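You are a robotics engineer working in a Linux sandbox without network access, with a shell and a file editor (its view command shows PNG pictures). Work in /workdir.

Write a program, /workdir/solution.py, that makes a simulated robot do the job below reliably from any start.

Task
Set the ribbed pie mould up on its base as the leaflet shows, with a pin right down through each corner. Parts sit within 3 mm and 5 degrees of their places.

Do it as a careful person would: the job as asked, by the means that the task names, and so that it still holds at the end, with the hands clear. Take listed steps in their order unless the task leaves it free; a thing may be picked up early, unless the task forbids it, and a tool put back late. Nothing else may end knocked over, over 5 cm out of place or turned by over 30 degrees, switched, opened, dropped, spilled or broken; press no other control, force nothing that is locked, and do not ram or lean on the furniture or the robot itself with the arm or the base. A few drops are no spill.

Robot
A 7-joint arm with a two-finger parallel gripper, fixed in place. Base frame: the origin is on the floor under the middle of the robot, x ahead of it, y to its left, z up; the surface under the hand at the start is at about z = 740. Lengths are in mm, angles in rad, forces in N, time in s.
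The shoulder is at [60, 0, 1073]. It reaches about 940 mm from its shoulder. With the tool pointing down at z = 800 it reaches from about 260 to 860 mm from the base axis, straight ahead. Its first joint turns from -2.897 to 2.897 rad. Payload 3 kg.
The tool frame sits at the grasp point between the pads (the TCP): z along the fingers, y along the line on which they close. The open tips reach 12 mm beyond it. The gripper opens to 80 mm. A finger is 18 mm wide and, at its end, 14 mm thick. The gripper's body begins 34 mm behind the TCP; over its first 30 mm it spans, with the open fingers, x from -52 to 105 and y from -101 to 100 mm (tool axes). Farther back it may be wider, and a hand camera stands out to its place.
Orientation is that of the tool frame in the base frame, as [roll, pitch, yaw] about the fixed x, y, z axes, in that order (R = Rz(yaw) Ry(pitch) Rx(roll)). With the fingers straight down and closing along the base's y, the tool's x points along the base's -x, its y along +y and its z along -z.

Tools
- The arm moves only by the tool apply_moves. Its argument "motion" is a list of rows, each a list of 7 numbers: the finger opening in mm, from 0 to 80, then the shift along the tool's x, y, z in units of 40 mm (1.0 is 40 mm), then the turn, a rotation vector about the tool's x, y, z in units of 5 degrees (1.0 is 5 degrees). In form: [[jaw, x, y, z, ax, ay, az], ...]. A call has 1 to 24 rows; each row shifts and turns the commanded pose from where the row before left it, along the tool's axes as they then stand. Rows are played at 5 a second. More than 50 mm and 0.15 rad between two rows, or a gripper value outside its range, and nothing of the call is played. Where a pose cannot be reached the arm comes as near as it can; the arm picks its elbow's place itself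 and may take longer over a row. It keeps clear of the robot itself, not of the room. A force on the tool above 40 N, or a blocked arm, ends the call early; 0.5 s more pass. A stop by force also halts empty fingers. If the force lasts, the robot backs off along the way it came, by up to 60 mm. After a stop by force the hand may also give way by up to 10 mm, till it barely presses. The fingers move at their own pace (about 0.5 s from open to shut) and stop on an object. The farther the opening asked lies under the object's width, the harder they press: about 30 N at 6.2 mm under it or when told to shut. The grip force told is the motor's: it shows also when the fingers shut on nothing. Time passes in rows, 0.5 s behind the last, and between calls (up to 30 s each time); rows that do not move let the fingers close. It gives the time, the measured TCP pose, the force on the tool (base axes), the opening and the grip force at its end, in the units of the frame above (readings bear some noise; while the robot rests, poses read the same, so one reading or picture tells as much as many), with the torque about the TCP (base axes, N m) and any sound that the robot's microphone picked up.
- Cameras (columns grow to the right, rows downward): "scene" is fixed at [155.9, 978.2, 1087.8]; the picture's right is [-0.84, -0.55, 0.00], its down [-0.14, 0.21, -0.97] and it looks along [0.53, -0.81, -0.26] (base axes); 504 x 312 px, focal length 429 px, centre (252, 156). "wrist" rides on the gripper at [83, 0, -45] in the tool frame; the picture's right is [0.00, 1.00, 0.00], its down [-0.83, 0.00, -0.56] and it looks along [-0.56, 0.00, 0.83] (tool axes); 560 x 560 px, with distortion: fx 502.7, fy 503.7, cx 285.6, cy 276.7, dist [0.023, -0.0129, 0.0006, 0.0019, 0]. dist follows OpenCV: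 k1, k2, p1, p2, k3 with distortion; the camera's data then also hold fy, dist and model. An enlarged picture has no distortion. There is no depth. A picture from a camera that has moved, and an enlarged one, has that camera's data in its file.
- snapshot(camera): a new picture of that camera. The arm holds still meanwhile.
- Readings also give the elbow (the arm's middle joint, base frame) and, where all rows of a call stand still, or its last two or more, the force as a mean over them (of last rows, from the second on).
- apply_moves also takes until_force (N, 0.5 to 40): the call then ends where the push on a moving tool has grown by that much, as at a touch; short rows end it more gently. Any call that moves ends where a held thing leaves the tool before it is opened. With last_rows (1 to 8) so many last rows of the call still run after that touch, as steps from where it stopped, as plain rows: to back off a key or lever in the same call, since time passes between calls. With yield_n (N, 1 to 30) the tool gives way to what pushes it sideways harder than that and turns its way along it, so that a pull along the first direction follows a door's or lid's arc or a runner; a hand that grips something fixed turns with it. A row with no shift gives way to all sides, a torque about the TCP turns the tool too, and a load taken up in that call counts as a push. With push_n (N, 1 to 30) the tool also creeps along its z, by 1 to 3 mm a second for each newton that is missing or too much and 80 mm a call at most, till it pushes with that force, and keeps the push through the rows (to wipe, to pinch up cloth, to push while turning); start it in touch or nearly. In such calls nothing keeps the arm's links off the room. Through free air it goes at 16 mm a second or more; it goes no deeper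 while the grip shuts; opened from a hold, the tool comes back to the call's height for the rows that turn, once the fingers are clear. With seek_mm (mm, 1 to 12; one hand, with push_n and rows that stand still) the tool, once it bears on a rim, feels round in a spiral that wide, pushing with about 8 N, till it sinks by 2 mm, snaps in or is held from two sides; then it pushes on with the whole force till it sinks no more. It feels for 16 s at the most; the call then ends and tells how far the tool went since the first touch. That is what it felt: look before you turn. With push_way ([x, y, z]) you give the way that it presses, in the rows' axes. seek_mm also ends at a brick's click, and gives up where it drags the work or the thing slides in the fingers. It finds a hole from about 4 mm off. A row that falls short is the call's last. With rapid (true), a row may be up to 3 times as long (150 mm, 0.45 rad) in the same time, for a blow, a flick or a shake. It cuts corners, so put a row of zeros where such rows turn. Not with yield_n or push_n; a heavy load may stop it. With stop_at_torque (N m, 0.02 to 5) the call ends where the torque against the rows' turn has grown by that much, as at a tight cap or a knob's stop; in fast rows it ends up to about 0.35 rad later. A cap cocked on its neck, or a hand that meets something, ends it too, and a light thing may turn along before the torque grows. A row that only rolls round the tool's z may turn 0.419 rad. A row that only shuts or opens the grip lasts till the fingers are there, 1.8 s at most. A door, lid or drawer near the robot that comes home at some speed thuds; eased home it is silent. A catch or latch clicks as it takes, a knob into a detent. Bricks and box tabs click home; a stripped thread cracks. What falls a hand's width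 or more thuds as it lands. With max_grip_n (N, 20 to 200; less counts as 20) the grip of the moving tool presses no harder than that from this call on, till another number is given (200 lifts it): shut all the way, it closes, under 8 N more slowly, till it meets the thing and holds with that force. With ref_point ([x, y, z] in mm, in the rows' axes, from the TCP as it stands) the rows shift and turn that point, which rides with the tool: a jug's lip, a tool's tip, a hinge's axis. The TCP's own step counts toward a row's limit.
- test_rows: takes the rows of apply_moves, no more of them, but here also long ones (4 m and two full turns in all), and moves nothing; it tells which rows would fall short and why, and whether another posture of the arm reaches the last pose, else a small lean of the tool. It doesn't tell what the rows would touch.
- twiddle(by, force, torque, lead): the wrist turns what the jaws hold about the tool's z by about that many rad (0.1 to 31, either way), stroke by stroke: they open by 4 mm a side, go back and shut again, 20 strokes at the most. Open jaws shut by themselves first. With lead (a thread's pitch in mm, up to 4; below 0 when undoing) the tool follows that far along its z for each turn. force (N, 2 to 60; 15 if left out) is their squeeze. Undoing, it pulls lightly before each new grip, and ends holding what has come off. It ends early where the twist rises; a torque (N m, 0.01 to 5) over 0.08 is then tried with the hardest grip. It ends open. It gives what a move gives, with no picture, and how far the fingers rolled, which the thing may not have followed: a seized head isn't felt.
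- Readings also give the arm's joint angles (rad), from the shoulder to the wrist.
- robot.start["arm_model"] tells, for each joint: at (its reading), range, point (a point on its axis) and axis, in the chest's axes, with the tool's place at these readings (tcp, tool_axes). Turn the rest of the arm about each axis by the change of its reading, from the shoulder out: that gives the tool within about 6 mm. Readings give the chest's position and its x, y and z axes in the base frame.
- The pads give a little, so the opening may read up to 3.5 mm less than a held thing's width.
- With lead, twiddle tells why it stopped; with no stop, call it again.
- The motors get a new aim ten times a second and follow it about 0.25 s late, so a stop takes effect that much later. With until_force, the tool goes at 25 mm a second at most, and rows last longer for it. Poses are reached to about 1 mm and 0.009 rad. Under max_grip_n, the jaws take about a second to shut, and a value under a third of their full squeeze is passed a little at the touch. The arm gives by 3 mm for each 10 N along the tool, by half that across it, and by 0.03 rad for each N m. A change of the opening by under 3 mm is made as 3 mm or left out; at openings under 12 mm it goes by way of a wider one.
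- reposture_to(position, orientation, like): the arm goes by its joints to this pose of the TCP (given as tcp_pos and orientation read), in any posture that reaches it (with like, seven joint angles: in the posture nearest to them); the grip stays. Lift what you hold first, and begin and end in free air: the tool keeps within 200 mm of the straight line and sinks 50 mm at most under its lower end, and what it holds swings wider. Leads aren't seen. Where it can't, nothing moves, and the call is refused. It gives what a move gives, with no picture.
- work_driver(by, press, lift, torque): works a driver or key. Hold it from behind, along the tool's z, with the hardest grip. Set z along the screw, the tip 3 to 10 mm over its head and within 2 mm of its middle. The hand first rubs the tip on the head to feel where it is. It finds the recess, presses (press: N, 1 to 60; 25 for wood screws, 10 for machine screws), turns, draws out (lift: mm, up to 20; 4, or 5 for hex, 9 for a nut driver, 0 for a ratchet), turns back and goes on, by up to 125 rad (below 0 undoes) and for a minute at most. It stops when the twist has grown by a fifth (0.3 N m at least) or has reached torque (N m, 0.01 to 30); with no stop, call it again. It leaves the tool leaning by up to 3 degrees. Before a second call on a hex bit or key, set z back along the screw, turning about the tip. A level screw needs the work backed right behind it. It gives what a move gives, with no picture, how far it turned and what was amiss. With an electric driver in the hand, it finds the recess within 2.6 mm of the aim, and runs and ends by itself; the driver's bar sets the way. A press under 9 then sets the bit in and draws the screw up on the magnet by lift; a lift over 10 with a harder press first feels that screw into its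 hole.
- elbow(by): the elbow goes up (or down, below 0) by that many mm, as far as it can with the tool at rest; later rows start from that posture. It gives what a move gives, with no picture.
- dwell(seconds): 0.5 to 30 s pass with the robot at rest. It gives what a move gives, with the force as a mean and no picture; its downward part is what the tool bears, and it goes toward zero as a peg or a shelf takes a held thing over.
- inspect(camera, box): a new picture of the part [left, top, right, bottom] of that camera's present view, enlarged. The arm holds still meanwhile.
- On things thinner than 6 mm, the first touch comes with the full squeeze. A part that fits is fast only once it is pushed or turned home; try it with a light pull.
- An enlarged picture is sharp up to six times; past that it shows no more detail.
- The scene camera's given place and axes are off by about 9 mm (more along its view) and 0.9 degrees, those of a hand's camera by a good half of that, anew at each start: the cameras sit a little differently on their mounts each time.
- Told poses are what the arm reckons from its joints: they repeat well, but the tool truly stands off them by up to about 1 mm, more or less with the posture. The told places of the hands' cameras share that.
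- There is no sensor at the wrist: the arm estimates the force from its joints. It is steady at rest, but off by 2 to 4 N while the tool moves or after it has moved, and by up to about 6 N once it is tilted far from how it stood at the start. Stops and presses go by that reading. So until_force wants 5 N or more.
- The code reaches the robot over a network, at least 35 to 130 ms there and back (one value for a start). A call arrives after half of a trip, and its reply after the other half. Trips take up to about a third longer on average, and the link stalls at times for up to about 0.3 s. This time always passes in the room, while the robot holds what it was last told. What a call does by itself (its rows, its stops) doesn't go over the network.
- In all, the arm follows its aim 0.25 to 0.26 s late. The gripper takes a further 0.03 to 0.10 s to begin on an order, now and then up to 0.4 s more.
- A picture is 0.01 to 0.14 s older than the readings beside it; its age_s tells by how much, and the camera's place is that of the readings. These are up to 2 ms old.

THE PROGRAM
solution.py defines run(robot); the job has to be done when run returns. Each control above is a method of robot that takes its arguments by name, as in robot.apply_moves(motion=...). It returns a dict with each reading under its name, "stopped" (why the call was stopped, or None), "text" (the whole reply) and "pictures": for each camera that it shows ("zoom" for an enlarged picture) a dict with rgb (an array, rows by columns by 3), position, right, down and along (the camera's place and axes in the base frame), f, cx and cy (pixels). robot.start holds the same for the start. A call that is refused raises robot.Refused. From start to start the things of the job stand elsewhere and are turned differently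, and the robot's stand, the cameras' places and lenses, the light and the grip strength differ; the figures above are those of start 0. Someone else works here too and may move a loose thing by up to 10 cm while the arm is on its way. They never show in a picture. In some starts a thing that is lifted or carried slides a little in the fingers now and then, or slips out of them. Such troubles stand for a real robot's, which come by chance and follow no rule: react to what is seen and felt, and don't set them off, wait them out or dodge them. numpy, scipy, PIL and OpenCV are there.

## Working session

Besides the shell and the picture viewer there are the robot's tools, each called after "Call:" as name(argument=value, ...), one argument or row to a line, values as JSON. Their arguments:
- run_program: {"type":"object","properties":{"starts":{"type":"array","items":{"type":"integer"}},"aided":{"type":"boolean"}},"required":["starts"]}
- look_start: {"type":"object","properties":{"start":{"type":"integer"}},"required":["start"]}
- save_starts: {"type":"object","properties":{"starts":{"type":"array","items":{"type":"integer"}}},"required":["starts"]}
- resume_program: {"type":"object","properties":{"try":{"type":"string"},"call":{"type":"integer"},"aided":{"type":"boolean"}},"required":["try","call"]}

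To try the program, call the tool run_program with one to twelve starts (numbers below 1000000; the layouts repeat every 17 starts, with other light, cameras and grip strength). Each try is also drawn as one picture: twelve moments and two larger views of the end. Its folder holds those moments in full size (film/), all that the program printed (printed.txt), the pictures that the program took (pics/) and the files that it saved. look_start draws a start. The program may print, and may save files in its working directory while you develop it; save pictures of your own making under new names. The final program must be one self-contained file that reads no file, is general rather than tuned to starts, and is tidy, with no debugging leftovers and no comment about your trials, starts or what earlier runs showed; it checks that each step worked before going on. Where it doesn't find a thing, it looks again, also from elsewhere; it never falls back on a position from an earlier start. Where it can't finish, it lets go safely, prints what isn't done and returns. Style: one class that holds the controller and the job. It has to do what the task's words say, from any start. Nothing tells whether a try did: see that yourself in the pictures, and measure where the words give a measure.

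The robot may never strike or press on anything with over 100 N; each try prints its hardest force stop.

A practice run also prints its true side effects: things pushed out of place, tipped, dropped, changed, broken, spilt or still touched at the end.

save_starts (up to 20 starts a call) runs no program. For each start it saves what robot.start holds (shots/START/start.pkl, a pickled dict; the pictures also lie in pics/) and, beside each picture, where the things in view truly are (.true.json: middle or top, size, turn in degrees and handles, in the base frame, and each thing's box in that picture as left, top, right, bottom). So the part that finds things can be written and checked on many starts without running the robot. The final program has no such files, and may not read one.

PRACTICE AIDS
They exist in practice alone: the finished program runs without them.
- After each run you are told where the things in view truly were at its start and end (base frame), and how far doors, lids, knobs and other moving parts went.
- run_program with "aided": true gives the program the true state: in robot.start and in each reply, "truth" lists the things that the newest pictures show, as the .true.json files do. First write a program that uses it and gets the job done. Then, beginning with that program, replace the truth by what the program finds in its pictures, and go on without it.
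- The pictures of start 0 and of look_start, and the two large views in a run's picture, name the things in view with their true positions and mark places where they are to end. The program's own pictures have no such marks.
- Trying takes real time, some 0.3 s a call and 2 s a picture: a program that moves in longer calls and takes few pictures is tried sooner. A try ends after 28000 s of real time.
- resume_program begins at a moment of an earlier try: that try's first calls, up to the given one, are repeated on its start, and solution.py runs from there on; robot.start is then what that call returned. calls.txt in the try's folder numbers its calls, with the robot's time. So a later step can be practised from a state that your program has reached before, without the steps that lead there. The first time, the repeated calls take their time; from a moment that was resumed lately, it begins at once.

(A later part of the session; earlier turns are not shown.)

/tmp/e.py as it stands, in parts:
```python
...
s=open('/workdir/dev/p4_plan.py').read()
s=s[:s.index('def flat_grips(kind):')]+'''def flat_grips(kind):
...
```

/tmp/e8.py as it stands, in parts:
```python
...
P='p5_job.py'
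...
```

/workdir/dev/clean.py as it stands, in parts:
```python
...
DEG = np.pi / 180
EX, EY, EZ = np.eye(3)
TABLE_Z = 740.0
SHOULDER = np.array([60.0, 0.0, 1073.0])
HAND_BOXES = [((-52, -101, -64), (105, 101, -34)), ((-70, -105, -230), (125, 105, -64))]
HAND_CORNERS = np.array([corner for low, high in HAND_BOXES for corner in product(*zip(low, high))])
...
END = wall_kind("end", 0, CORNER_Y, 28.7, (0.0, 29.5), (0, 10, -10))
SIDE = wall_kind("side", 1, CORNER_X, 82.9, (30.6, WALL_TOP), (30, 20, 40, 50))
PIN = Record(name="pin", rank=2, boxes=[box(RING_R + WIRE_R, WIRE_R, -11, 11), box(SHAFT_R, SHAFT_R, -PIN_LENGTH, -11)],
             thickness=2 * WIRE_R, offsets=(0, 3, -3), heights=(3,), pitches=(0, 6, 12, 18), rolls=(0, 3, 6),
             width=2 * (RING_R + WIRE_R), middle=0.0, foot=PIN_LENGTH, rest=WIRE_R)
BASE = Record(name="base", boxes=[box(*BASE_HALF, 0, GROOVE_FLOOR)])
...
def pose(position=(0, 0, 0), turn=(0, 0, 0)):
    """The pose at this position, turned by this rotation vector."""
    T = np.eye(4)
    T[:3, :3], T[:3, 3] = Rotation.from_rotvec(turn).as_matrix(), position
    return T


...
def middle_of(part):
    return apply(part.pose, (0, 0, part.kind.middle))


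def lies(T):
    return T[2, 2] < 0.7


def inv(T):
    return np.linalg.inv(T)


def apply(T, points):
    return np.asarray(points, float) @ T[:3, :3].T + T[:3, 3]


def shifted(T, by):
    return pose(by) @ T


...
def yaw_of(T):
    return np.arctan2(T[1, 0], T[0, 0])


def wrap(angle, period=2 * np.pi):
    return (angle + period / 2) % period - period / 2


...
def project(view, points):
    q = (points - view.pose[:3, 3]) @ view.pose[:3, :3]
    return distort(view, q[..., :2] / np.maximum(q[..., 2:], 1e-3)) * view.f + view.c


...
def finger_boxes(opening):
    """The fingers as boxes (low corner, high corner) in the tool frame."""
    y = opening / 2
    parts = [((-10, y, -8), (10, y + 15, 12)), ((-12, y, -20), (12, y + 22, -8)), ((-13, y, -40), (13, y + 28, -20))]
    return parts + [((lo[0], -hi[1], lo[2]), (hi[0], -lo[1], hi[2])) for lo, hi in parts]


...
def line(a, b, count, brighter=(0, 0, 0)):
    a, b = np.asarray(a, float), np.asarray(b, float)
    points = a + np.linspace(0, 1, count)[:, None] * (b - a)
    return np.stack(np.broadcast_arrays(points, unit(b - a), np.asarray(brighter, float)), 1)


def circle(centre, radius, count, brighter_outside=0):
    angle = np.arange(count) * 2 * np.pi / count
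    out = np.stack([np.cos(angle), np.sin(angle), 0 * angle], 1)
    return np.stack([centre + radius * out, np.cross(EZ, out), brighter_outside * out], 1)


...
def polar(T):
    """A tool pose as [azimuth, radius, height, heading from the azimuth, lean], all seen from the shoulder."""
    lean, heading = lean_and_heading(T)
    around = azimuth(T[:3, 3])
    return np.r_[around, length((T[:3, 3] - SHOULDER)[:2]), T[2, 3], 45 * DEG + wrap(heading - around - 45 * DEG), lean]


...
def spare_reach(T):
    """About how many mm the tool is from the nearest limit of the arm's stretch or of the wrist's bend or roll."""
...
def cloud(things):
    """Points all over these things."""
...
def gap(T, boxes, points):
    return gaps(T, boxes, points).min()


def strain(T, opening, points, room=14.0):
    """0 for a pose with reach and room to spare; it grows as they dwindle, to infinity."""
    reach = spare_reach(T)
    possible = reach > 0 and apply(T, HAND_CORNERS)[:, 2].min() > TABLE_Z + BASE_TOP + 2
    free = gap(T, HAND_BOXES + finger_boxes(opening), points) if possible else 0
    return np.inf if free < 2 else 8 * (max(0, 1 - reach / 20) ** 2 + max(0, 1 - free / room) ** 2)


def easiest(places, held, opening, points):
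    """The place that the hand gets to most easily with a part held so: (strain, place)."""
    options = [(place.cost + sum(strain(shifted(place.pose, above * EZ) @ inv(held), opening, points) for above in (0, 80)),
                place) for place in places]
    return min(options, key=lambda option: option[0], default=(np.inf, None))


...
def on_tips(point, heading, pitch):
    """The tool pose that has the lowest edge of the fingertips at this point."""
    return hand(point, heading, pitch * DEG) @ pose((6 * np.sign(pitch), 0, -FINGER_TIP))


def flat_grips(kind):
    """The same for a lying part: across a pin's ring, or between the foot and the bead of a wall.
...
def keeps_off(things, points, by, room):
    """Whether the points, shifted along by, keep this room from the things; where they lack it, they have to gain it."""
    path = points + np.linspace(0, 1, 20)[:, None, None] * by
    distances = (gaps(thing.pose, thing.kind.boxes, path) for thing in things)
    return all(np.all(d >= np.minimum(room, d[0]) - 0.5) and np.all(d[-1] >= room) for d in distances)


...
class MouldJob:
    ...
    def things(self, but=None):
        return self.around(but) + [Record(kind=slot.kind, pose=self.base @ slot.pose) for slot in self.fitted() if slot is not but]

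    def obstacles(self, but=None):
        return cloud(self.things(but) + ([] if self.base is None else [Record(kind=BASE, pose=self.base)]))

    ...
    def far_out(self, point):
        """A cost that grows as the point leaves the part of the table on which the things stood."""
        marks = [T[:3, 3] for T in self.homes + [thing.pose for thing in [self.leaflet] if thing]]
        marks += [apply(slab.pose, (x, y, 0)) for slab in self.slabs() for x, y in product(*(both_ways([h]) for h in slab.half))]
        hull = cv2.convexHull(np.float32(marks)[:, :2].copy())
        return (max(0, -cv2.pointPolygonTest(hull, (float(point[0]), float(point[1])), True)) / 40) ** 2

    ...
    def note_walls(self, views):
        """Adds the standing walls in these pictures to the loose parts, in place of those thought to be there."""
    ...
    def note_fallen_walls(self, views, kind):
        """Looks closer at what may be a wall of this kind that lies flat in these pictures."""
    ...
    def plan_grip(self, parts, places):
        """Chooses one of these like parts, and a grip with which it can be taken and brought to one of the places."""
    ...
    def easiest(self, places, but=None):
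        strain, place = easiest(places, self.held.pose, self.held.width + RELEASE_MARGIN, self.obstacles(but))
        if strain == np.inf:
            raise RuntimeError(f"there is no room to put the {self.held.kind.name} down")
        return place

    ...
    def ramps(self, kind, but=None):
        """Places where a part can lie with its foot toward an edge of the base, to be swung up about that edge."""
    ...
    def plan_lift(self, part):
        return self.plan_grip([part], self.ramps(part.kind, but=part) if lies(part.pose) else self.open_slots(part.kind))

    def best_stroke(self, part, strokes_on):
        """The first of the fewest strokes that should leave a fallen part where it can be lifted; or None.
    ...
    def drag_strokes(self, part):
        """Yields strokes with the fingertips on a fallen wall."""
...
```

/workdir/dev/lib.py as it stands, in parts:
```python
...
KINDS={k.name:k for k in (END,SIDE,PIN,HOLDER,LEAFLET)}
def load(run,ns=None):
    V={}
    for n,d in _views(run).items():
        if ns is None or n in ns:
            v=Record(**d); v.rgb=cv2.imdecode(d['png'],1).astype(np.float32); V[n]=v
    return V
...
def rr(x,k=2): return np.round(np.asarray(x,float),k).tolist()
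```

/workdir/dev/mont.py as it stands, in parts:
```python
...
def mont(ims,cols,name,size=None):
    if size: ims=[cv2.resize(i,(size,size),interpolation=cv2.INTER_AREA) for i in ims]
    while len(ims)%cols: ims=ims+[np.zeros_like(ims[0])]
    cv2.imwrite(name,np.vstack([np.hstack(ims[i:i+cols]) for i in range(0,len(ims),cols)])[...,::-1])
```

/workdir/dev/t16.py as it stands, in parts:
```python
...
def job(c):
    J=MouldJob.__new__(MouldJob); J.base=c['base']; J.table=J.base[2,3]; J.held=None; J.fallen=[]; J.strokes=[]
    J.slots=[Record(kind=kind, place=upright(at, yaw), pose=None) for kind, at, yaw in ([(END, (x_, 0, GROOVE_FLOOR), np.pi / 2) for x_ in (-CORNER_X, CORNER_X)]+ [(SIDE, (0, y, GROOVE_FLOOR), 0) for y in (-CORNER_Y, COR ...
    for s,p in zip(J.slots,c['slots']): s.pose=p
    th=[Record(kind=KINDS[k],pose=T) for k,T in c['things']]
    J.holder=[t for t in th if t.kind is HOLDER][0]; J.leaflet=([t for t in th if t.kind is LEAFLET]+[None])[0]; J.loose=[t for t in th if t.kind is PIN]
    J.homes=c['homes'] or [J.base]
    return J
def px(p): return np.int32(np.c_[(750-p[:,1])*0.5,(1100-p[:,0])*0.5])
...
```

```bash
cd /workdir && cat dev/p9_dev.py dev/t16.py dev/w1.py dev/x6.py dev/x7.py dev/tr.py dev/sub.py dev/lib.py dev/mf.py; ls runs | tail -30
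```

```text
# ---- development trace
import os, pickle, time, traceback, sys
_fit = fit
_state = Record(job=None, n=0, seen={}, drop=None, drops=0, lifts=0)
DROPS = @DROPS@
def _r(x, k=2): return np.round(np.asarray(x, float), k).tolist()
def _say(*a):
    with open('trace.txt', 'a') as f: print(*a, file=f)
def _log(f, who, views, outline, guess):
    D = inv(guess) @ f.pose; v = views[0]
    _say(f'   fit {who} v{getattr(v, "n", "?")} {outline.__qualname__.split(".")[0]} sup {f.support:.2f} n {len(f.hits)} d', _r(D[:3, 3]), _r(turn_of(D) / DEG), 'eff', _r(f.effort, 1))
    if hasattr(v, 'n'):
        if not hasattr(v, 'drawn'): v.drawn = v.rgb.astype(np.uint8).copy()
        for p, h in zip(project(v, apply(f.pose, f.points)), f.hits):
            if np.abs(p).max() < 2000: cv2.circle(v.drawn, tuple(np.int32(p * 16)), 14, (0, 255, 0) if h > 0.4 else (255, 0, 255), -1, cv2.LINE_AA, 4)
        cv2.imwrite(f'fit_{v.n:03d}.jpg', v.drawn[..., ::-1])
def fit(views, outline, guess, *a, **k):
    f = _fit(views, outline, guess, *a, **k); who = sys._getframe(1).f_code.co_name
    if who not in ('walls_in', 'fit_mount', 'holder_in', '<listcomp>', 'best_fit', 'lying_in', 'fallen_pin'): _log(f, who, views, outline, guess)
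    return f
_best_fit = best_fit
def best_fit(views, outline, guess, *a, **k):
    f = _best_fit(views, outline, guess, *a, **k); _log(f, sys._getframe(1).f_code.co_name, views, outline, guess); return f
_fallen_pin = fallen_pin
def fallen_pin(views, z, others):
    f = _fallen_pin(views, z, others)
    if f:
        for v in views: _log(_fit([v], pin_outline, f.pose, (0.01,) * 3 + (0, 0, 0), (0.8,), brass, others), 'fallen_pin', [v], pin_outline, f.pose)
    _say('  PIN', f and ('centre', _r(apply(f.pose, (0, 0, -33)), 1), 'tilt', _r(np.arccos(f.pose[2, 2]) / DEG, 0), 'roll', _r(np.arcsin(f.pose[2, 0]) / DEG, 0), 'sup', _r(f.support)))
    return f
class _Proxy:
    def __init__(s, robot): s.r = robot; s.start = robot.start; s.Refused = robot.Refused; s.calls = 0
    def __getattr__(s, name):
        def call(**k):
            if name == 'apply_moves' and _state.drop is not None and _state.job.held:
                rows = k['motion']
                if _state.drop < len(rows):
                    i = _state.drop; _state.drop = None; _say('  ** DEV DROP at row', i)
                    w = min(80, _state.job.held.width + 14); more = (rows + [[0] * 7] * 3)[i:i + 3]
                    if i: getattr(s.r, name)(motion=rows[:i - 5]) if i > 16 else None
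                    k = dict(motion=(rows[i - 5:i] if i > 16 else rows[:i]) + [[w] + r[1:] for r in more] + [[0] * 7] * 5)
                else: _state.drop -= len(rows)
            if s.calls > 800: raise KeyError('dev call cap')
            d = getattr(s.r, name)(**k); s.calls += 1
            if name == 'apply_moves':
                fr = sys._getframe(1); names = []
                while fr and len(names) < 6:
                    if fr.f_code.co_name not in ('play', 'call', 'wrapped'): names.append(fr.f_code.co_name)
                    fr = fr.f_back
                _say(f'  #{s.calls} t{d["time_s"]} {"<".join(names[:2])} rows {len(k["motion"])}', d['tcp_pos'], 'F', d['ft_force'], 'op', d['opening'], 'q', _r(d['joint angles'], 1), ('STOP ' + str(d['stopped'])[:60]) if d['stopped'] else '',
                     ' | '.join(l for l in d['text'].splitlines() if any(w in l.lower() for w in ('sound', 'heard', 'short', 'thud', 'click'))))
            elif d.get('truth'):
                _state.truth = d['truth']
                for x in d['truth']:
                    old = _state.seen.setdefault(x['name'], [])
                    if all(length(np.array(x['centre']) - o) > 4 for o in old):
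                        old.append(np.array(x['centre']))
                        if x['centre'][2] < 800 and (s.calls > 45 or len(old) > {'brass ring pin': 4, 'mould end': 2, 'mould side': 2}.get(x['name'], 1)): _say('  TRUTH', x['name'], x['centre'], x['yaw'], x['tilt'])
            return d
        return call
def _parts(parts): return [(t.kind.name, _r(middle_of(t), 0)) for t in parts]
def _wrap(name):
    orig = getattr(MouldJob, name)
    def wrapped(self, *a, **k):
        _state.job = self; t0 = time.process_time()
        if name in ('plan_grip', 'ramps') and 'best_stroke' in (sys._getframe(1).f_code.co_name, sys._getframe(2).f_code.co_name): return orig(self, *a, **k)
        _say(f'> {name}', *[getattr(x, 'name', getattr(getattr(x, 'kind', None), 'name', '')) for x in a])
        if name == 'take':
            _state.lifts += 1; _state.drop = None
            rng = np.random.default_rng(int(abs(self.base[0, 3]) * 1000) + _state.lifts)
            if DROPS and _state.drops < DROPS[1] and rng.random() < DROPS[0] and a[0].part.kind.name in DROPS[2]:
                _state.drop = int(rng.integers(3, 20)); _state.drops += 1
        try: r = orig(self, *a, **k)
        except RuntimeError as e: _say(f'! {name}: {e}'); raise
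        if name == 'calibrate': _say('  mount', _r(self.mount[:3, 3]), _r(turn_of(self.mount) / DEG), 'base', _r(self.base[:3, 3]), _r(yaw_of(self.base) / DEG))
        if name in ('survey', 'seek', 'regroup', 'stand_up', 'rake'): _say('  loose', _parts(self.loose), 'fallen', _parts(self.fallen), 'leaflet', self.leaflet is not None)
        if name == 'plan_grip':
            T = r and r.part.pose @ r.grip.hand
            _say('  grip', r and (_r(T[:3, 3], 0), _r(r.grip.hand[:3, 3]), 'lean', _r(lean_and_heading(T)[0] / DEG, 0), 'reach', _r(spare_reach(T)), 'op', r.opening), 'cpu', _r(time.process_time() - t0, 1))
        if name in ('ramps', 'free_spots'): _say('  n', len(r), 'cpu', _r(time.process_time() - t0, 1))
        if name == 'best_stroke': _say(' ', a[1].__name__[:4], r and (_r(r.start, 0), _r(r.by, 0), 'ring ->', _r(r.end[:3, 3], 0)), 'cpu', _r(time.process_time() - t0, 1))
        if name in ('release', 'swing_up'): _state.drop = None
        if name == 'check':
            for s in self.fitted(): _say('  seat', _r((s.pose - s.place)[:3, 3]), _r(wrap(yaw_of(s.pose) - yaw_of(s.place), np.pi) / DEG), 'tilt', _r(s.pose[:2, 2] / DEG))
        return r
    setattr(MouldJob, name, wrapped)
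for _n in ('calibrate survey seek plan_grip pick take hover put_wall put_pin check release refind_base stand_up swing_up best_stroke drag '
           'take_out set_aside regroup note_fallen_pins note_fallen_walls rake let_go look_round ramps free_spots count_pins').split(): _wrap(_n)
_look, _settle, _height = MouldJob.look, MouldJob.settle, MouldJob.height_over
def look(self):
    v = _look(self); _state.n += 1; v.n = _state.n
    with open('views.pkl', 'ab') as f:
        pickle.dump(dict(n=v.n, call=self.robot.calls, told=v.told, pose=v.pose, tool=v.tool, opening=v.opening, f=v.f, c=v.c, dist=v.dist, png=cv2.imencode('.png', v.rgb.astype(np.uint8))[1],
                         base=self.base, held=self.held and (self.held.kind.name, self.held.pose), slots=[s.pose for s in self.slots], truth=getattr(_state, 'truth', None),
                         things=[(t.kind.name, t.pose) for t in self.around()]), f)
    _say(f'  look v{v.n} #{self.robot.calls}')
    if self.held:
        k = self.held.kind; c = apply(v.tool @ self.held.pose, (0, 0, -33 if k is PIN else 30.9))
        near = [x for x in getattr(_state, 'truth', None) or [] if k.name in x['name'] and length(x['centre'] - c) < 40]
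        for x in near: _say('   inhand truth-est', _r((x['centre'] - c) @ (v.tool @ self.held.pose)[:3, :3], 1), 'tilt', x['tilt'], 'yaw', _r(wrap(x['yaw'] - yaw_of(v.tool @ self.held.pose) / DEG, 180), 1))
    return v
def settle(self, goal, points, *a):
    _settle(self, goal, points, *a); _say('   settled', _r(apply(self.tool, points) - apply(goal, points)))
def height_over(self, place):
    h = _height(self, place); _say('   height', _r(h), 'xy', _r((inv(self.base) @ self.tool @ self.held.pose - place)[:2, 3])); return h
MouldJob.look, MouldJob.settle, MouldJob.height_over = look, settle, height_over
def run(robot):
    t0 = time.process_time()
    try: MouldJob(_Proxy(robot)).run()
    except Exception as e: _say(traceback.format_exc()); print('EXC', repr(e))
    tr = getattr(_state, 'truth', None) or []
    b = [x for x in tr if x['name'] == 'mould base']
    if b:
        B = upright(np.array(b[0]['centre']) - (0, 0, 4), b[0]['yaw'] * DEG); out = []
        for name, want, yaw in (('mould end', (90, 0, 34), 90), ('mould side', (0, 36, 34), 0), ('brass ring pin', (90, 36, 47), 0)):
            for x in tr:
                if x['name'] == name: out.append((length(np.abs(apply(inv(B), x['centre'])) - want), abs(wrap(x['yaw'] - b[0]['yaw'] - yaw, 180)), x['tilt']))
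        good = sum(e < 2.5 and a < 4 and t < 4 for e, a, t in out)
        msg = f'SCORE {good}/8 worst {_r(np.max(out, 0), 1) if out else None}'; _say(msg); print(msg)
    _say('cpu', round(time.process_time() - t0)); print('dev drops', _state.drops)
# offline: what rescue would do for the recorded landings; draws a plan of those named
from lib import *
exec(open('/workdir/dev/p5_job.py').read())
def job(c):
    J=MouldJob.__new__(MouldJob); J.base=c['base']; J.table=J.base[2,3]; J.held=None; J.fallen=[]; J.strokes=[]
    J.slots=[Record(kind=kind, place=upright(at, yaw), pose=None) for kind, at, yaw in ([(END, (x_, 0, GROOVE_FLOOR), np.pi / 2) for x_ in (-CORNER_X, CORNER_X)]+ [(SIDE, (0, y, GROOVE_FLOOR), 0) for y in (-CORNER_Y, CORNER_Y)]+ [(PIN, (x_, y, GROOVE_FLOOR + PIN_LENGTH), 0) for x_ in (-CORNER_X, CORNER_X) for y in (-CORNER_Y, CORNER_Y)])]
    for s,p in zip(J.slots,c['slots']): s.pose=p
    th=[Record(kind=KINDS[k],pose=T) for k,T in c['things']]
    J.holder=[t for t in th if t.kind is HOLDER][0]; J.leaflet=([t for t in th if t.kind is LEAFLET]+[None])[0]; J.loose=[t for t in th if t.kind is PIN]
    J.homes=c['homes'] or [J.base]
    return J
def px(p): return np.int32(np.c_[(750-p[:,1])*0.5,(1100-p[:,0])*0.5])
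if __name__=='__main__':
  ims=[]
  for c in pickle.load(open('landings.pkl','rb')):
    if sys.argv[1:] and c['name'] not in sys.argv[1:]: continue
    J=job(c); part=Record(kind=PIN,pose=c['pin']); J.fallen=[part]; out=[]; t=time.time()
    im=np.full((420,480,3),255,np.uint8)
    for q in px(J.obstacles(but=part)): cv2.circle(im,tuple(q),1,(90,90,90),-1)
    for q in px(np.array([T[:3,3] for T in J.homes])): cv2.circle(im,tuple(q),4,(0,160,0),1)
    for r in J.ramps(PIN,but=part): cv2.circle(im,tuple(px(r.pose[None,:3,3])[0]),2,(0,0,255),-1)
    cv2.circle(im,tuple(px(SHOULDER[None])[0]),400,(200,200,200)); cv2.putText(im,c['name'],(5,15),0,0.5,(0,0,0))
    for k in range(7):
        a,b=px(apply(part.pose,[(0,0,0),(0,0,-77)])); col=(255,0,0) if k==0 else (255,160,0); cv2.line(im,tuple(a),tuple(b),col,2); cv2.circle(im,tuple(a),5,col,2)
        if J.plan_lift(part): out.append('LIFT'); break
        b=J.best_stroke(part,J.rake_strokes)
        if not b: out.append('NONE'); break
        J.strokes.append(b); part=Record(kind=PIN,pose=b.end); part.pose[2,3]=J.floor(b.end[:3,3])[2]+2.2; J.fallen=[part]; out.append('s')
    print(c['name'],''.join(out),rr(time.time()-t,0),end=' | '); ims.append(im)
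  if sys.argv[1:]: cv2.imwrite('/workdir/pics/a.png',np.vstack([np.hstack((ims+[ims[0]*0]*2)[i:i+3]) for i in range(0,len(ims),3)])[...,::-1])
from lib import *
import os
def wcases(prefix='034'):
    for run in sorted(os.listdir('/workdir/runs')):
        if not run.startswith(prefix): continue
        L=[l for l in open(f'/workdir/runs/{run}/trace.txt') if l.startswith('LANDED')]
        if not L: continue
        ns=[int(l.split()[1]) for l in L]; V=load(run,[2]+[n+k for n in ns for k in range(4)]); w=table_warmth(V[2])
        for v in V.values(): v.warmth=w; v.load=[]
        for l,n in zip(L,ns): yield f'{run[9:]}/{n}',eval(l.split(' ',2)[2]),[V[n+k] for k in range(4)]
if __name__=='__main__':
    C=list(wcases()); pickle.dump(C,open('wcases.pkl','wb')); ims=[]
    for name,x,vs in C:
        v=vs[0]; p=project(v,np.array(x['centre'],float)).clip(170,390).astype(int); im=v.rgb[p[1]-170:p[1]+170,p[0]-170:p[0]+170].astype(np.uint8).copy()
        cv2.putText(im,f"{name} {x['tilt']}",(4,22),0,0.75,(255,0,255),2); ims.append(im)
    mont(ims,6,'/workdir/pics/a.png',260); print(len(C),x)

def run(robot):
    J = MouldJob.__new__(MouldJob); J.robot = robot; J.note(robot.start); J.jaw = 0.0; J.held = None
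    place = Record(out=-unit(np.array([0.72, 0.69, 0])), run=28)
    def truth(tag):
        r = robot.snapshot(camera='wrist'); r['truth'] += robot.snapshot(camera='scene')['truth']
        print(tag, _r(J.tool[:3, 3], 1), [(x['centre'], x['yaw'], x['tilt']) for x in r['truth'] if x['name'] == 'mould end' and x['centre'][0] < 560][:1])
    play = J.play
    def split(poses, **k):
        if len(poses) != 20: r = play(poses, **k); truth('whole'); return r
        for i in range(0, 20, 3): play(poses[i:i + 3], **k); truth(i)
    J.play = split
    J.swing_up(place, WALL_TOP - FOOT_HALF - 1, 56)
    J.glide(shifted(J.tool, 8 * place.out), 4)
    J.rise(60)

def run(robot):
    global DROPS
    J = MouldJob(_Proxy(robot)); rng = np.random.default_rng(int(robot.start['tcp_pos'][0] * 10))
    try:
        J.calibrate(); J.survey()
        ends = int(rng.choice([0, 1, 1, 2, 2])); known = []; out = []
        for _ in range(12):
            try:
                if len(J.fitted()) >= ends: break
                J.advance()
            except RuntimeError: J.regroup()
        for kind in [END] * (2 - ends) + [SIDE, SIDE]:
            for attempt in range(3):
                try:
                    DROPS = None; J.pick(kind)
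                except RuntimeError as e: J.regroup(); J.seek(); continue
                place = J.easiest(J.open_slots(kind))
                poses = arched(J.tool, J.holding_at(place.on_base, 80, 14 * (kind is SIDE)), 0, 0); poses = poses + poses[-1:] * 3
                i = rng.integers(0, len(poses) - 1)
                steps = [inv(a) @ b for a, b in zip([J.tool] + poses, poses)]
                rows = [[0.0 if j < i else 12.0] + np.r_[st[:3, 3] / 40, turn_of(st) / (5 * DEG)].tolist() for j, st in enumerate(steps)]
                J.held = None; J.jaw = 12.0; start = J.tool[:3, 3].copy()
                for a in range(0, len(rows), 24): J.note(robot.apply_moves(motion=rows[a:a + 24]))
                J.rise(60); robot.dwell(seconds=2)
                T = robot.snapshot(camera='scene')['truth']; J.look_down_at(np.r_[poses[i][:2, 3], 740]); T = T + _state.truth
                others = known + [apply(t.pose, (0, 0, 31)) for t in J.things() if t.kind is kind]
                new = [x for x in T if kind.name in x['name'] and all(length(np.array(x['centre']) - c) > 6 for c in others)]
                if not new: out.append('?'); break
                x = new[0]; c = np.array(x['centre'])
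                if x['tilt'] < 2:
                    J.loose.append(Record(kind=kind, pose=upright(c - 31 * EZ, x['yaw'] * DEG))); out.append('up'); continue
                n0 = _state.n; known.append(c)
                J.look_round(c)
                J.fallen.append(Record(kind=kind, pose=upright(c, x['yaw'] * DEG) @ pose(turn=(np.pi / 2 * (x['tilt'] > 45), 0, 0)) @ pose((0, 0, -31))))
                out.append((kind.name, _r(apply(inv(J.base), c), 0), x['tilt'])); _say('LANDED', n0, x)
                break
        print(ends, str(out).replace('.0', '').replace("'", ''))
    except Exception as e: _say(traceback.format_exc()); print('EXC', repr(e), out)
import sys,re
# tr.py RUN [from_line to_line] : compact outline of a trace
L=open(f'/workdir/runs/{sys.argv[1]}/trace.txt').read().splitlines()
a,b=(int(sys.argv[2]),int(sys.argv[3])) if len(sys.argv)>3 else (0,len(L))
out=[];cur='';last=None;v=''
for i,l in enumerate(L[a:b],a+1):
    m=re.match(r'  look (v\d+)',l)
    if m: v=m[1]
    if l.startswith('> '):
        w=l[2:].strip()
        if w.split()[0] in('hover','release','note_fallen_pins','note_fallen_walls','look_round','best_stroke','plan_rake','plan_drag','ramps','free_spots','count_pins','plan_grip','put_wall','put_pin'): continue
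        if w!=last: cur+=f' {w}@{i}'
        last=w
    elif l.startswith('!') and (not out or l.split(':')[1] not in out[-1] or cur) or 'DEV DROP' in l or l.startswith('Trace') or 'Error' in l:
        out.append(f'{cur} {v} {l.strip()}'); cur=''; last=None
    elif 'TRUTH' in l and int(l.split()[-1].split('.')[0])>3:
        cur+=' <'+re.sub(r'\.0|mould |brass ring |TRUTH |,','',l.strip())+'>'
    elif l.startswith('  loose') and "fallen []" not in l: cur+=' {'+re.sub(r"\.0|[',()]",'',l.split('fallen')[1].split('leaflet')[0]).strip()+'}'
    elif re.match(r'  (grip|drag|hook|rake|PIN) None',l): cur+=' '+l.split()[0]+'=None'
print('\n'.join(o[:1500] for o in out+[cur]))
def sub(path, pairs):
    s = open('/workdir/dev/' + path).read()
    for a, b in pairs:
        assert s.count(a) == 1, (path, s.count(a), a)
        s = s.replace(a, b)
    open('/workdir/dev/' + path, 'w').write(s)
def between(path, a, b, new):
    s=open('/workdir/dev/'+path).read(); assert s.count(a)==1,(a,s.count(a)); i=s.index(a); j=s.index(b,i)
    open('/workdir/dev/'+path,'w').write(s[:i]+new+s[j:])
import sys,time,pickle,glob,re;sys.path.insert(0,'/workdir/dev')
for _f in ('p1_geom','p2_fit','p3_find','p4_plan'): exec(open(f'/workdir/dev/{_f}.py').read())
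from mont import mont
from mf import views as _views
KINDS={k.name:k for k in (END,SIDE,PIN,HOLDER,LEAFLET)}
def load(run,ns=None):
    V={}
    for n,d in _views(run).items():
        if ns is None or n in ns:
            v=Record(**d); v.rgb=cv2.imdecode(d['png'],1).astype(np.float32); V[n]=v
    return V
def draw(v,outline,T,im=None,col=(255,0,255)):
    im=v.rgb.astype(np.uint8).copy() if im is None else im
    for p in project(v,apply(T,outline(apply(inv(T),v.pose[:3,3]))[:,0])):
        if np.abs(p).max()<2000: cv2.circle(im,tuple(np.int32(p*16)),12,col,-1,cv2.LINE_AA,4)
    return im
def rr(x,k=2): return np.round(np.asarray(x,float),k).tolist()
import sys;sys.path.insert(0,'/workdir/dev')
from mont import *
import pickle,os
def views(run):
    out={}
    with open(f'/workdir/runs/{run}/views.pkl','rb') as f:
        while True:
            try: d=pickle.load(f)
            except EOFError: return out
            out[d['n']]=d
if __name__=='__main__':
    ims=[]
    for a in sys.argv[2:]:
        run,ns=a.split(':'); V=None
        for n in ns.split(','):
            f=f'/workdir/runs/{run}/fit_{int(n):03d}.jpg'
            if os.path.exists(f): ims.append(cv2.imread(f)[...,::-1])
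            else: V=V or views(run); ims.append(cv2.imdecode(V[int(n)]['png'],1))
    mont(ims,int(sys.argv[1]),'/workdir/pics/a.png',560 if len(ims)<=3 else 480 if len(ims)<=6 else 400)
028_start2
028_start3
028_start4
029_start0
029_start1
029_start13
029_start2
030_start0
030_start1
030_start13
030_start2
031_start0
031_start1
031_start2
031_start3
031_start5
032_start5
033_start5
034_start17
034_start18
034_start19
034_start21
034_start23
034_start30
034_start31
034_start34
034_start35
034_start36
034_start38
034_start40
```

```bash
cd /workdir/dev && cat > w2.py <<'E'
from lib import *
C=pickle.load(open('wcases.pkl','rb'))
for name,x,vs in C:
    v=vs[1]; B=v.base; c=np.array(x['centre'],float)
    print(name,x['name'][6:],'on base',rr(apply(inv(B),c),0),'yaw',rr(wrap(x['yaw']-yaw_of(B)/DEG,360),0),'tilt',x['tilt'],'size',x['size'],'fitted',sum(s is not None for s in v.slots))
print(x)
E
python w2.py; python tr.py 034_start30 | cut -c1-900
```

```text
17/37 end on base [127.0, 1.0, 12.0] yaw -90.0 tilt 107 size [85.0, 13.0, 62.0] fitted 0
18/37 side on base [11.0, 206.0, 7.0] yaw -131.0 tilt 90 size [193.0, 13.0, 62.0] fitted 2
18/45 side on base [59.0, -18.0, 23.0] yaw -162.0 tilt 94 size [193.0, 13.0, 62.0] fitted 2
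19/22 end on base [31.0, 250.0, 6.0] yaw 134.0 tilt 91 size [85.0, 13.0, 62.0] fitted 0
19/50 side on base [-14.0, -13.0, 25.0] yaw 2.0 tilt 58 size [193.0, 13.0, 62.0] fitted 0
19/58 side on base [-67.0, -271.0, 6.0] yaw 75.0 tilt 90 size [193.0, 13.0, 62.0] fitted 0
21/35 end on base [-57.0, -229.0, 7.0] yaw -72.0 tilt 91 size [85.0, 13.0, 62.0] fitted 1
21/43 side on base [18.0, 107.0, 37.0] yaw -118.0 tilt 4 size [193.0, 13.0, 62.0] fitted 1
21/61 side on base [-19.0, 132.0, 12.0] yaw -121.0 tilt 92 size [193.0, 13.0, 62.0] fitted 1
30/135 side on base [18.0, -110.0, 7.0] yaw 179.0 tilt 90 size [193.0, 13.0, 62.0] fitted 1
31/55 side on base [70.0, -15.0, 21.0] yaw -150.0 tilt 83 size [193.0, 13.0, 62.0] fitted 1
31/73 side on base [61.0, -24.0, 21.0] yaw -144.0 tilt 82 size [193.0, 13.0, 62.0] fitted 1
34/51 side on base [-3.0, -101.0, 12.0] yaw 148.0 tilt 94 size [193.0, 13.0, 62.0] fitted 2
35/44 side on base [23.0, 2.0, 45.0] yaw -164.0 tilt 4 size [193.0, 13.0, 62.0] fitted 1
36/32 end on base [-56.0, 1.0, 11.0] yaw 88.0 tilt 90 size [85.0, 13.0, 62.0] fitted 0
36/40 end on base [-110.0, 82.0, 9.0] yaw -137.0 tilt 102 size [85.0, 13.0, 62.0] fitted 0
36/58 side on base [-4.0, -103.0, 11.0] yaw -11.0 tilt 95 size [193.0, 13.0, 62.0] fitted 0
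36/66 side on base [2.0, -237.0, 7.0] yaw 91.0 tilt 90 size [193.0, 13.0, 62.0] fitted 0
38/52 side on base [18.0, 96.0, 36.0] yaw -132.0 tilt 5 size [193.0, 13.0, 62.0] fitted 2
38/60 side on base [160.0, 223.0, 6.0] yaw -70.0 tilt 90 size [193.0, 13.0, 62.0] fitted 2
40/36 side on base [113.0, -96.0, 7.0] yaw -158.0 tilt 90 size [193.0, 13.0, 62.0] fitted 2
{'name': 'mould side', 'centre': [692.0, 284.0, 746.0], 'size': [193.0, 13.0, 62.0], 'yaw': -70.0, 'tilt': 90, 'foot_top_z': [740.0, 753.0]}
 calibrate@1 survey@55 pick end@75 take@82 v21 ! take: the end slipped out of the fingers
 regroup@101 check@104 <end [551 10 746] -65 91> seek@111 {[end [552 10 746]]} grip=None drag=None pick end@136 take@143 check@187 stand_up@199 take@200 v35 ! stand_up: the end slipped out of the fingers
 regroup@217 check@220 <end [557 101 746] 61 91> seek@229 {[end [556 101 746]]} stand_up@252 take@253 swing_up@281 pick end@289 take@297 v46 ! take: the end slipped out of the fingers
 regroup@315 check@318 <end [636 164 746] 146 91> seek@327 {[end [635 163 747]]} grip=None drag=None pick end@352 v51 ! pick: no end was found that can be taken
 regroup@354 check@355 seek@363 survey@364 {[end [636 163 747]]} {[end [636 163 747]]} grip=None drag=None pick end@455 v64 ! pick: no end was found that can be taken
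 regroup@457 check@458 seek@466 survey@467 {[end [636 164 747]]} {[end [636 164 747]]} grip=None drag=None pick end@559 v77 ! pick: no end was found that can be taken
 regroup@561 check@562 seek@570 survey@571 {[end [636 164 747]]} {[end [636 164 747]]} grip=None drag=None pick end@664 v90 ! pick: no end was found that can be taken
 regroup@666 check@667 seek@675 survey@676 {[end [636 164 747]]} {[end [636 164 747]]} grip=None drag=None pick end@776 v106 ! pick: no end was found that can be taken
 regroup@778 check@779 seek@787 survey@788 {[end [636 163 746]]} {[end [636 163 746]]} grip=None drag=None pick end@879 v119 ! pick: no end was found that can be taken
 regroup@881 check@882 pick side@890 take@897 pick side@915 take@922 pick side@941 take@948 <side [723 362 746] -32 90> pick side@975 take@982 v142 ! take: the side slipped out of the fingers
 regroup@998 check@1001 <side [740 482 746] -61 90> {[side [723 362 746]]} seek@1010 survey@1040 {[side [723 362 746] side [740 483 747] end [636 163 746]]} {[side [723 362 746] side [740 483 747] end [636 163 746]]} pick side@1128 v162 ! pick: no side was found that can be taken
 regroup@1130 check@1131 seek@1139 survey@1140 {[end [636 164 746] side [723 363 746] side [740 482 747]]} {[end [636 164 746] side [723 363 746] side [740 482 747]]} pick side@1289 v181 ! pick: no side was found that can be taken
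 regroup@1291 check@1292 seek@1300 survey@1301 {[end [636 164 747] side [723 363 745] side [740 483 747]]} {[end [636 164 747] side [723 363 745] side [740 483 747]]}
```

```bash
cd /workdir/dev && cat > w3.py <<'E'
from t16 import *
def vjob(run,n):
    V=load(run); v=V[n]
    first=[u for u in V.values() if u.things and sum(k in('end','side') for k,_ in u.things)>=3]
    homes=[T for k,T in first[0].things if k in('end','side')] if first else None
    J=job(dict(base=v.base,slots=v.slots,things=v.things,homes=homes))
    th=[Record(kind=KINDS[k],pose=T) for k,T in v.things]
    J.loose=[t for t in th if t.kind in (END,SIDE,PIN) and not lies(t.pose)]; J.fallen=[t for t in th if t.kind in (END,SIDE,PIN) and lies(t.pose)]; J.lifts=[]
    return J,v
def plan_im(J,part=None,name=''):
    im=np.full((420,480,3),255,np.uint8)
    for q in px(J.obstacles(but=part)): cv2.circle(im,tuple(q),1,(90,90,90),-1)
    if part:
        for q in px(cloud([part])[1:]): cv2.circle(im,tuple(q),1,(255,0,0),-1)
        a,b=px(apply(part.pose,[(-part.kind.half,0,0),(part.kind.half,0,0)])); cv2.line(im,tuple(a),tuple(b),(255,0,255),2)
        for r in J.ramps(part.kind,but=part): cv2.circle(im,tuple(px(r.pose[None,:3,3])[0]),2,(0,0,255),-1)
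    for q in px(np.array([T[:3,3] for T in J.homes])): cv2.circle(im,tuple(q),4,(0,160,0),1)
    cv2.circle(im,tuple(px(SHOULDER[None])[0]),400,(200,200,200)); cv2.putText(im,name,(5,15),0,0.5,(0,0,0))
    return im
if __name__=='__main__':
    ims=[]
    for run,n in (('034_start30',27),('034_start30',52),('031_start5',60)):
        J,v=vjob(run,n)
        if not J.fallen: print(run,n,'no fallen'); continue
        part=J.fallen[0]; R=J.ramps(part.kind,but=part)
        print(run,n,len(R),[rr(r.cost,1) for r in R], J.plan_lift(part) is not None)
        pts=J.obstacles(but=part)
        print(' grip strain',sorted(rr(strain(part.pose@g.hand,part.kind.width+9,pts),1) for g in flat_grips(part.kind))[:5])
        ims.append(plan_im(J,part,f'{run}/{n}'))
    cv2.imwrite('/workdir/pics/a.png',np.hstack(ims)[...,::-1])
E
python w3.py; grep -n "look v" ../runs/034_start30/trace.txt | sed -n 20,30p; python tr.py 031_start5 | cut -c1-400 | head -8
```

```text
034_start30 27 2 [3.1, 5.7] False
 grip strain [inf, inf, inf, inf, inf]
034_start30 52 no fallen
031_start5 60 no fallen
87:  look v20 #43
90:  look v21 #45
107:  look v22 #55
113:  look v23 #57
123:  look v24 #59
125:  look v25 #62
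127:  look v26 #64
140:  look v27 #66
145:  look v28 #68
148:  look v29 #70
151:  look v30 #72
 calibrate@1 seek@55 survey@56 pick end@77 take@85 v23 ** DEV DROP at row 1
 check@146 pick end@153 take@160 v29 ** DEV DROP at row 1
 v29 ! take: the end slipped out of the fingers
 regroup@177 check@180 <end [604 64 746] -88 91> seek@189 {[end [605 63 746]]} stand_up@212 take@213 swing_up@242 pick end@249 <end [489 198 746] -41 91> v37 ! pick: the end is not where it was
 regroup@257 check@258 seek@266 {[end [489 198 746]]} grip=None drag=None pick end@291 v42 ! pick: no end was found that can be taken
 regroup@293 check@294 seek@302 survey@303 {[end [489 198 746]]} {[end [489 198 746]]} grip=None drag=None pick end@390 v55 ! pick: no end was found that can be taken
 regroup@392 check@393 seek@401 survey@402 {[end [489 198 746]]} {[end [489 198 746]]} grip=None drag=None pick end@488 v68 ! pick: no end was found that can be taken
 regroup@490 check@491 seek@499 survey@500 {[end [489 198 746]]} {[end [489 198 746]]} grip=None drag=None pick end@585 v81 ! pick: no end was found that can be taken
```

View /workdir/pics/a.png

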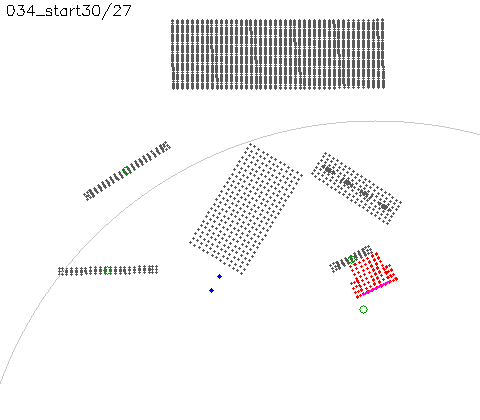

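```bash
cd /workdir/dev && sed -i "s/(('034_start30',27),('034_start30',52),('031_start5',60))/(('034_start30',63),('034_start30',180),('031_start5',54))/" w3.py && python w3.py
```

```text
034_start30 63 no fallen
034_start30 180 6 [0.0, 0.0, 1.2, 1.2, 0.5, 0.5] False
 grip strain [inf, inf, inf, inf, inf]
031_start5 54 no fallen
```

View /workdir/pics/a.png

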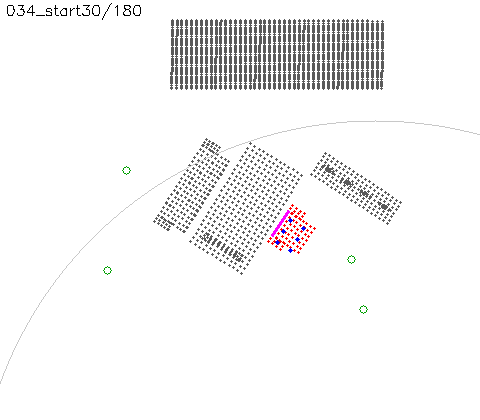

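```bash
cd /workdir/dev && cat > w4.py <<'E'
from w3 import *
for run,n in (('034_start30',27),('034_start30',180)):
    J,v=vjob(run,n); part=[p for p in J.fallen if p.kind is END][0]
    S=list(J.drag_strokes(part)); print(len(S))
    fences=J.things(but=part)+[Record(kind=BASE,pose=J.base)]
    print([ (int(all(keeps_off(fences,at,s.by,room) for at,room in s.moved))) for s in S])
    T=on_tips(middle_of(part)+2*EZ,0,0); print(spare_reach(T),apply(T,HAND_CORNERS)[:,2].min()-TABLE_Z, gap(T,HAND_BOXES+finger_boxes(0),cloud(J.things(but=part))))
    t=time.time(); print(J.best_stroke(part,J.drag_strokes) is not None,time.time()-t)
E
python w4.py; grep -n -A3 "best_stroke" ../runs/034_start30/trace.txt | head -20
```

```text
21
[1, 1, 1, 1, 1, 1, 1, 1, 1, 1, 1, 1, 1, 1, 1, 1, 1, 1, 0, 0, 0]
156.72686592062175 54.05471246464833 0.0
False 2.040543556213379
30
[0, 0, 0, 0, 0, 0, 0, 0, 0, 0, 0, 0, 1, 0, 1, 1, 1, 1, 1, 1, 1, 1, 1, 1, 1, 1, 1, 1, 1, 1]
193.23513766009876 53.84758730241026 14.90648845563311
False 2.039644956588745
134:> best_stroke end 
135-  drag None cpu 2.1
136-> pick end
137-> plan_grip  
--
350:> best_stroke end 
351-  drag None cpu 2.3
352-> pick end
353-! pick: no end was found that can be taken
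--
453:> best_stroke end 
454-  drag None cpu 2.3
455-> pick end
456-! pick: no end was found that can be taken
--
557:> best_stroke end 
558-  drag None cpu 2.2
559-> pick end
560-! pick: no end was found that can be taken
--
```

```bash
cd /workdir/dev && cat > w4.py <<'E'
from w3 import *
for run,n in (('034_start30',180),):
    J,v=vjob(run,n); part=[p for p in J.fallen if p.kind is END][0]
    S=list(J.drag_strokes(part)); ramps=J.ramps(END,but=part)
    for s in S[12::2]:
        e=Record(kind=END,pose=s.end); pts=J.obstacles(but=part)
        print(rr(s.by,0),rr(J.far_out(middle_of(e))),J.plan_grip([e],ramps) is not None, rr(min(strain(e.pose@g.hand,70.8,pts) for g in flat_grips(END))), rr(min(easiest(ramps,g.held,73.8,pts)[0] for g in flat_grips(END))))
    g=flat_grips(END)[0]
    for r in ramps:
        T=r.pose@inv(g.held); print(r.run, gap(T,finger_boxes(73.8),pts), gap(T,HAND_BOXES,pts), spare_reach(T), spare_reach(shifted(T,80*EZ)),rr(polar(T)[3]/DEG))
E
python w4.py
```

```text
[-38.0, 32.0, 0.0] 0.0 False inf 0.0
[-47.0, 17.0, 0.0] 0.0 False 3.5 0.0
[-50.0, 0.0, 0.0] 0.0 False 0.0 0.0
[-47.0, -17.0, 0.0] 0.0 False 0.0 0.0
[-38.0, -32.0, 0.0] 0.0 False 0.0 0.0
[-25.0, -43.0, 0.0] 0.0 False 0.0 0.0
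[-9.0, -49.0, 0.0] 0.0 False 0.0 0.0
[9.0, -49.0, 0.0] 0.0 False 0.0 0.0
[38.0, -32.0, 0.0] 0.0 False 5.48 0.0
28 6.999999999999979 0.0 136.24769215097422 136.24769215097422 -46.88
60 36.71511950137162 16.223167675879203 140.72752148360547 140.72752148360547 -44.64
28 6.999999999999979 8.734764802867062 139.73328376878925 139.73328376878925 -45.13
60 36.71511950137162 16.739495988071113 144.21201788503993 144.21201788503993 -42.89
28 6.999999999999979 0.0 132.5515799169987 132.5515799169987 -48.72
60 36.71511950137162 16.223167675879203 137.01439736687277 137.01439736687277 -46.49
```

```bash
cd /workdir/dev && cat > w5.py <<'E'
from lib import *
C=pickle.load(open('wcases.pkl','rb')); ims=[]
for name,x,vs in C:
    if name in sys.argv[1:]:
        for v in vs[1:]:
            p=project(v,np.array(x['centre'],float)).clip(230,330).astype(int); im=v.rgb[p[1]-230:p[1]+230,p[0]-230:p[0]+230].astype(np.uint8).copy()
            cv2.putText(im,f"{name} {x['tilt']}",(4,22),0,0.75,(255,0,255),2); ims.append(im)
mont(ims,3,'/workdir/pics/a.png',400)
E
python w5.py 36/32 35/44 19/50
```

```text
(no output)
```

View /workdir/pics/a.png

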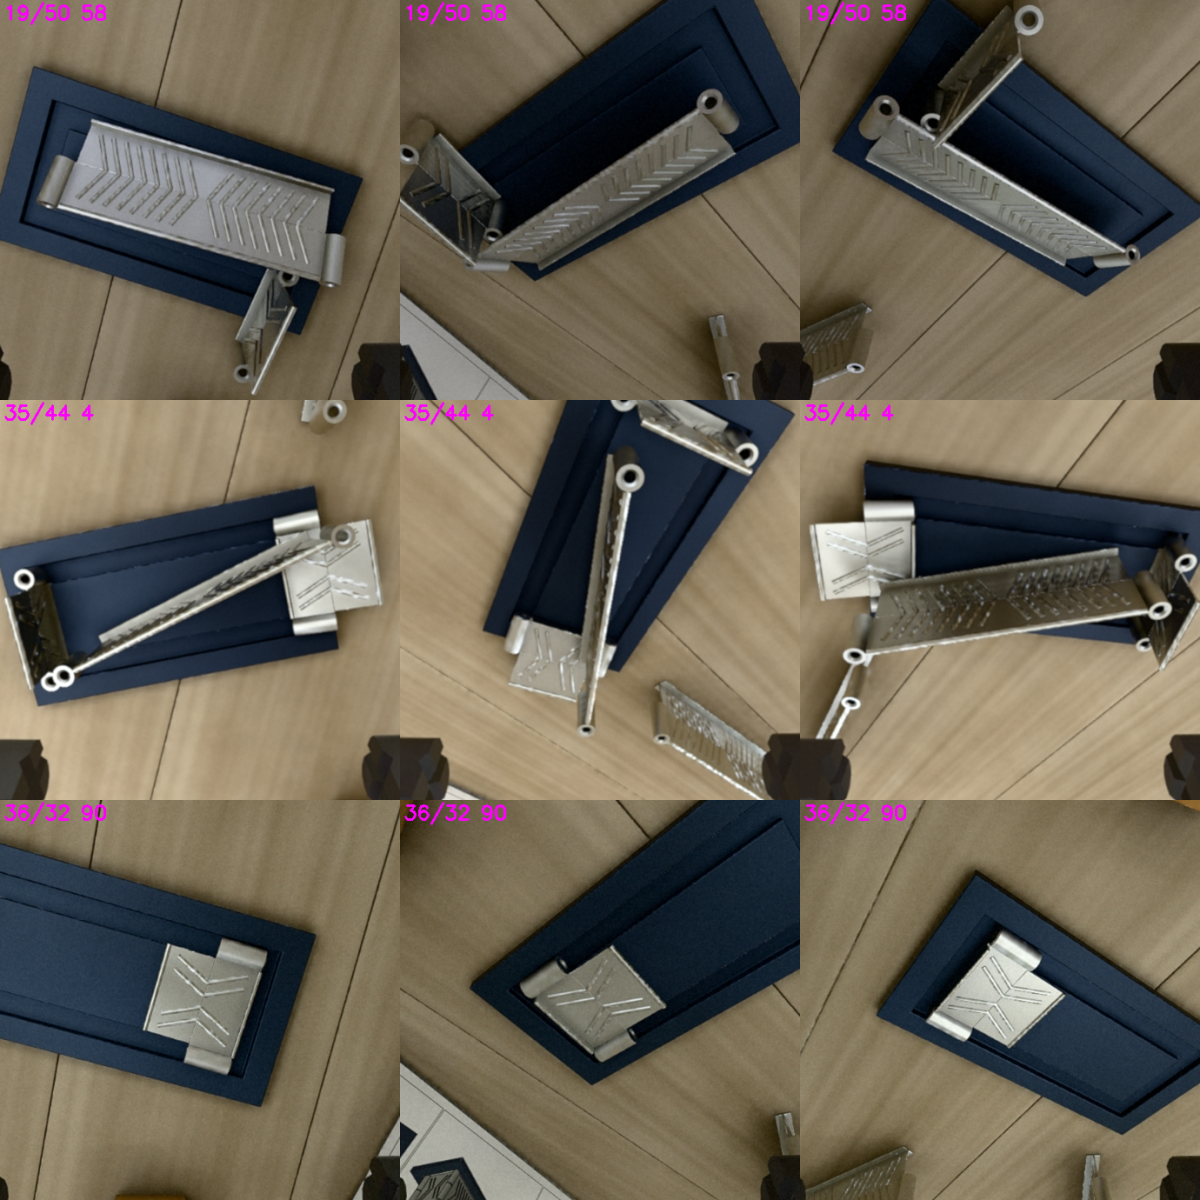

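```bash
cd /workdir/dev && cat > w6.py <<'E'
from t16 import *
from multiprocessing import Pool
C=pickle.load(open('wcases.pkl','rb'))
def cjob(vs):
    v=vs[0]; J=job(dict(base=v.base,slots=v.slots,things=v.things,homes=None))
    th=[Record(kind=KINDS[k],pose=T) for k,T in v.things]
    J.loose=[t for t in th if t.kind in (END,SIDE,PIN) and not lies(t.pose)]; J.fallen=[t for t in th if t.kind in (END,SIDE,PIN) and lies(t.pose)]; J.lifts=[]
    J.look_round=lambda p: vs[1:]
    return J
def one(c):
    name,x,vs=c; J=cjob(vs); kind=KINDS[x['name'][6:]]; cen=np.array(x['centre'],float); t=time.time()
    J.unseen=lambda: [kind]
    old=J.loose+J.fallen
    J.note_walls(vs[:1]); J.note_fallen_walls(vs[:1],kind)
    new=[p for p in J.loose+J.fallen if all(p is not o for o in old) and p.kind is kind]
    return f"{name} {kind.name} tilt {x['tilt']} "+' | '.join(f"d {rr(middle_of(p)-cen,0)} tilt {rr(np.arccos(p.pose[2,2])/DEG,0)} yaw {rr(wrap(yaw_of(p.pose)/DEG-x['yaw'],180),0)}" for p in new)+f' t {time.time()-t:.0f}'
if __name__=='__main__':
    with Pool(4) as P: print('\n'.join(P.map(one,C)))
E
nproc; time python w6.py
```

```text
2
17/37 end tilt 107  t 2
18/37 side tilt 90 d [0.0, -0.0, 0.0] tilt 88.0 yaw -0.0 t 2
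18/45 side tilt 94  t 2
19/22 end tilt 91 d [-37.0, 103.0, 25.0] tilt 0.0 yaw -75.0 | d [2.0, 0.0, 1.0] tilt 90.0 yaw -0.0 t 1
19/50 side tilt 58  t 3
19/58 side tilt 90 d [0.0, 1.0, 2.0] tilt 88.0 yaw -1.0 t 2
21/35 end tilt 91 d [-0.0, 0.0, 0.0] tilt 89.0 yaw 0.0 t 2
21/43 side tilt 4 d [2.0, 4.0, -6.0] tilt 0.0 yaw 1.0 t 2
21/61 side tilt 92 d [70.0, -113.0, 1.0] tilt 96.0 yaw 23.0 t 2
30/135 side tilt 90  t 1
31/55 side tilt 83 d [96.0, -8.0, 10.0] tilt 0.0 yaw -22.0 | d [1.0, 1.0, -0.0] tilt 85.0 yaw -1.0 t 2
31/73 side tilt 82  t 2
34/51 side tilt 94 d [0.0, -1.0, 0.0] tilt 94.0 yaw 0.0 t 2
35/44 side tilt 4  t 3
36/32 end tilt 90 d [0.0, 0.0, 0.0] tilt 88.0 yaw 0.0 t 3
36/40 end tilt 102 d [-0.0, -0.0, -0.0] tilt 99.0 yaw -0.0 t 1
36/58 side tilt 95 d [0.0, -1.0, 1.0] tilt 95.0 yaw 0.0 t 2
36/66 side tilt 90 d [1.0, 1.0, 0.0] tilt 90.0 yaw 0.0 t 2
38/52 side tilt 5 d [2.0, 4.0, -6.0] tilt 0.0 yaw 1.0 t 2
38/60 side tilt 90 d [1.0, 1.0, -0.0] tilt 88.0 yaw 0.0 t 1
40/36 side tilt 90 d [-1.0, -1.0, 0.0] tilt 90.0 yaw -0.0 t 2
real	0m11.789s
user	0m20.887s
sys	0m1.339s
```

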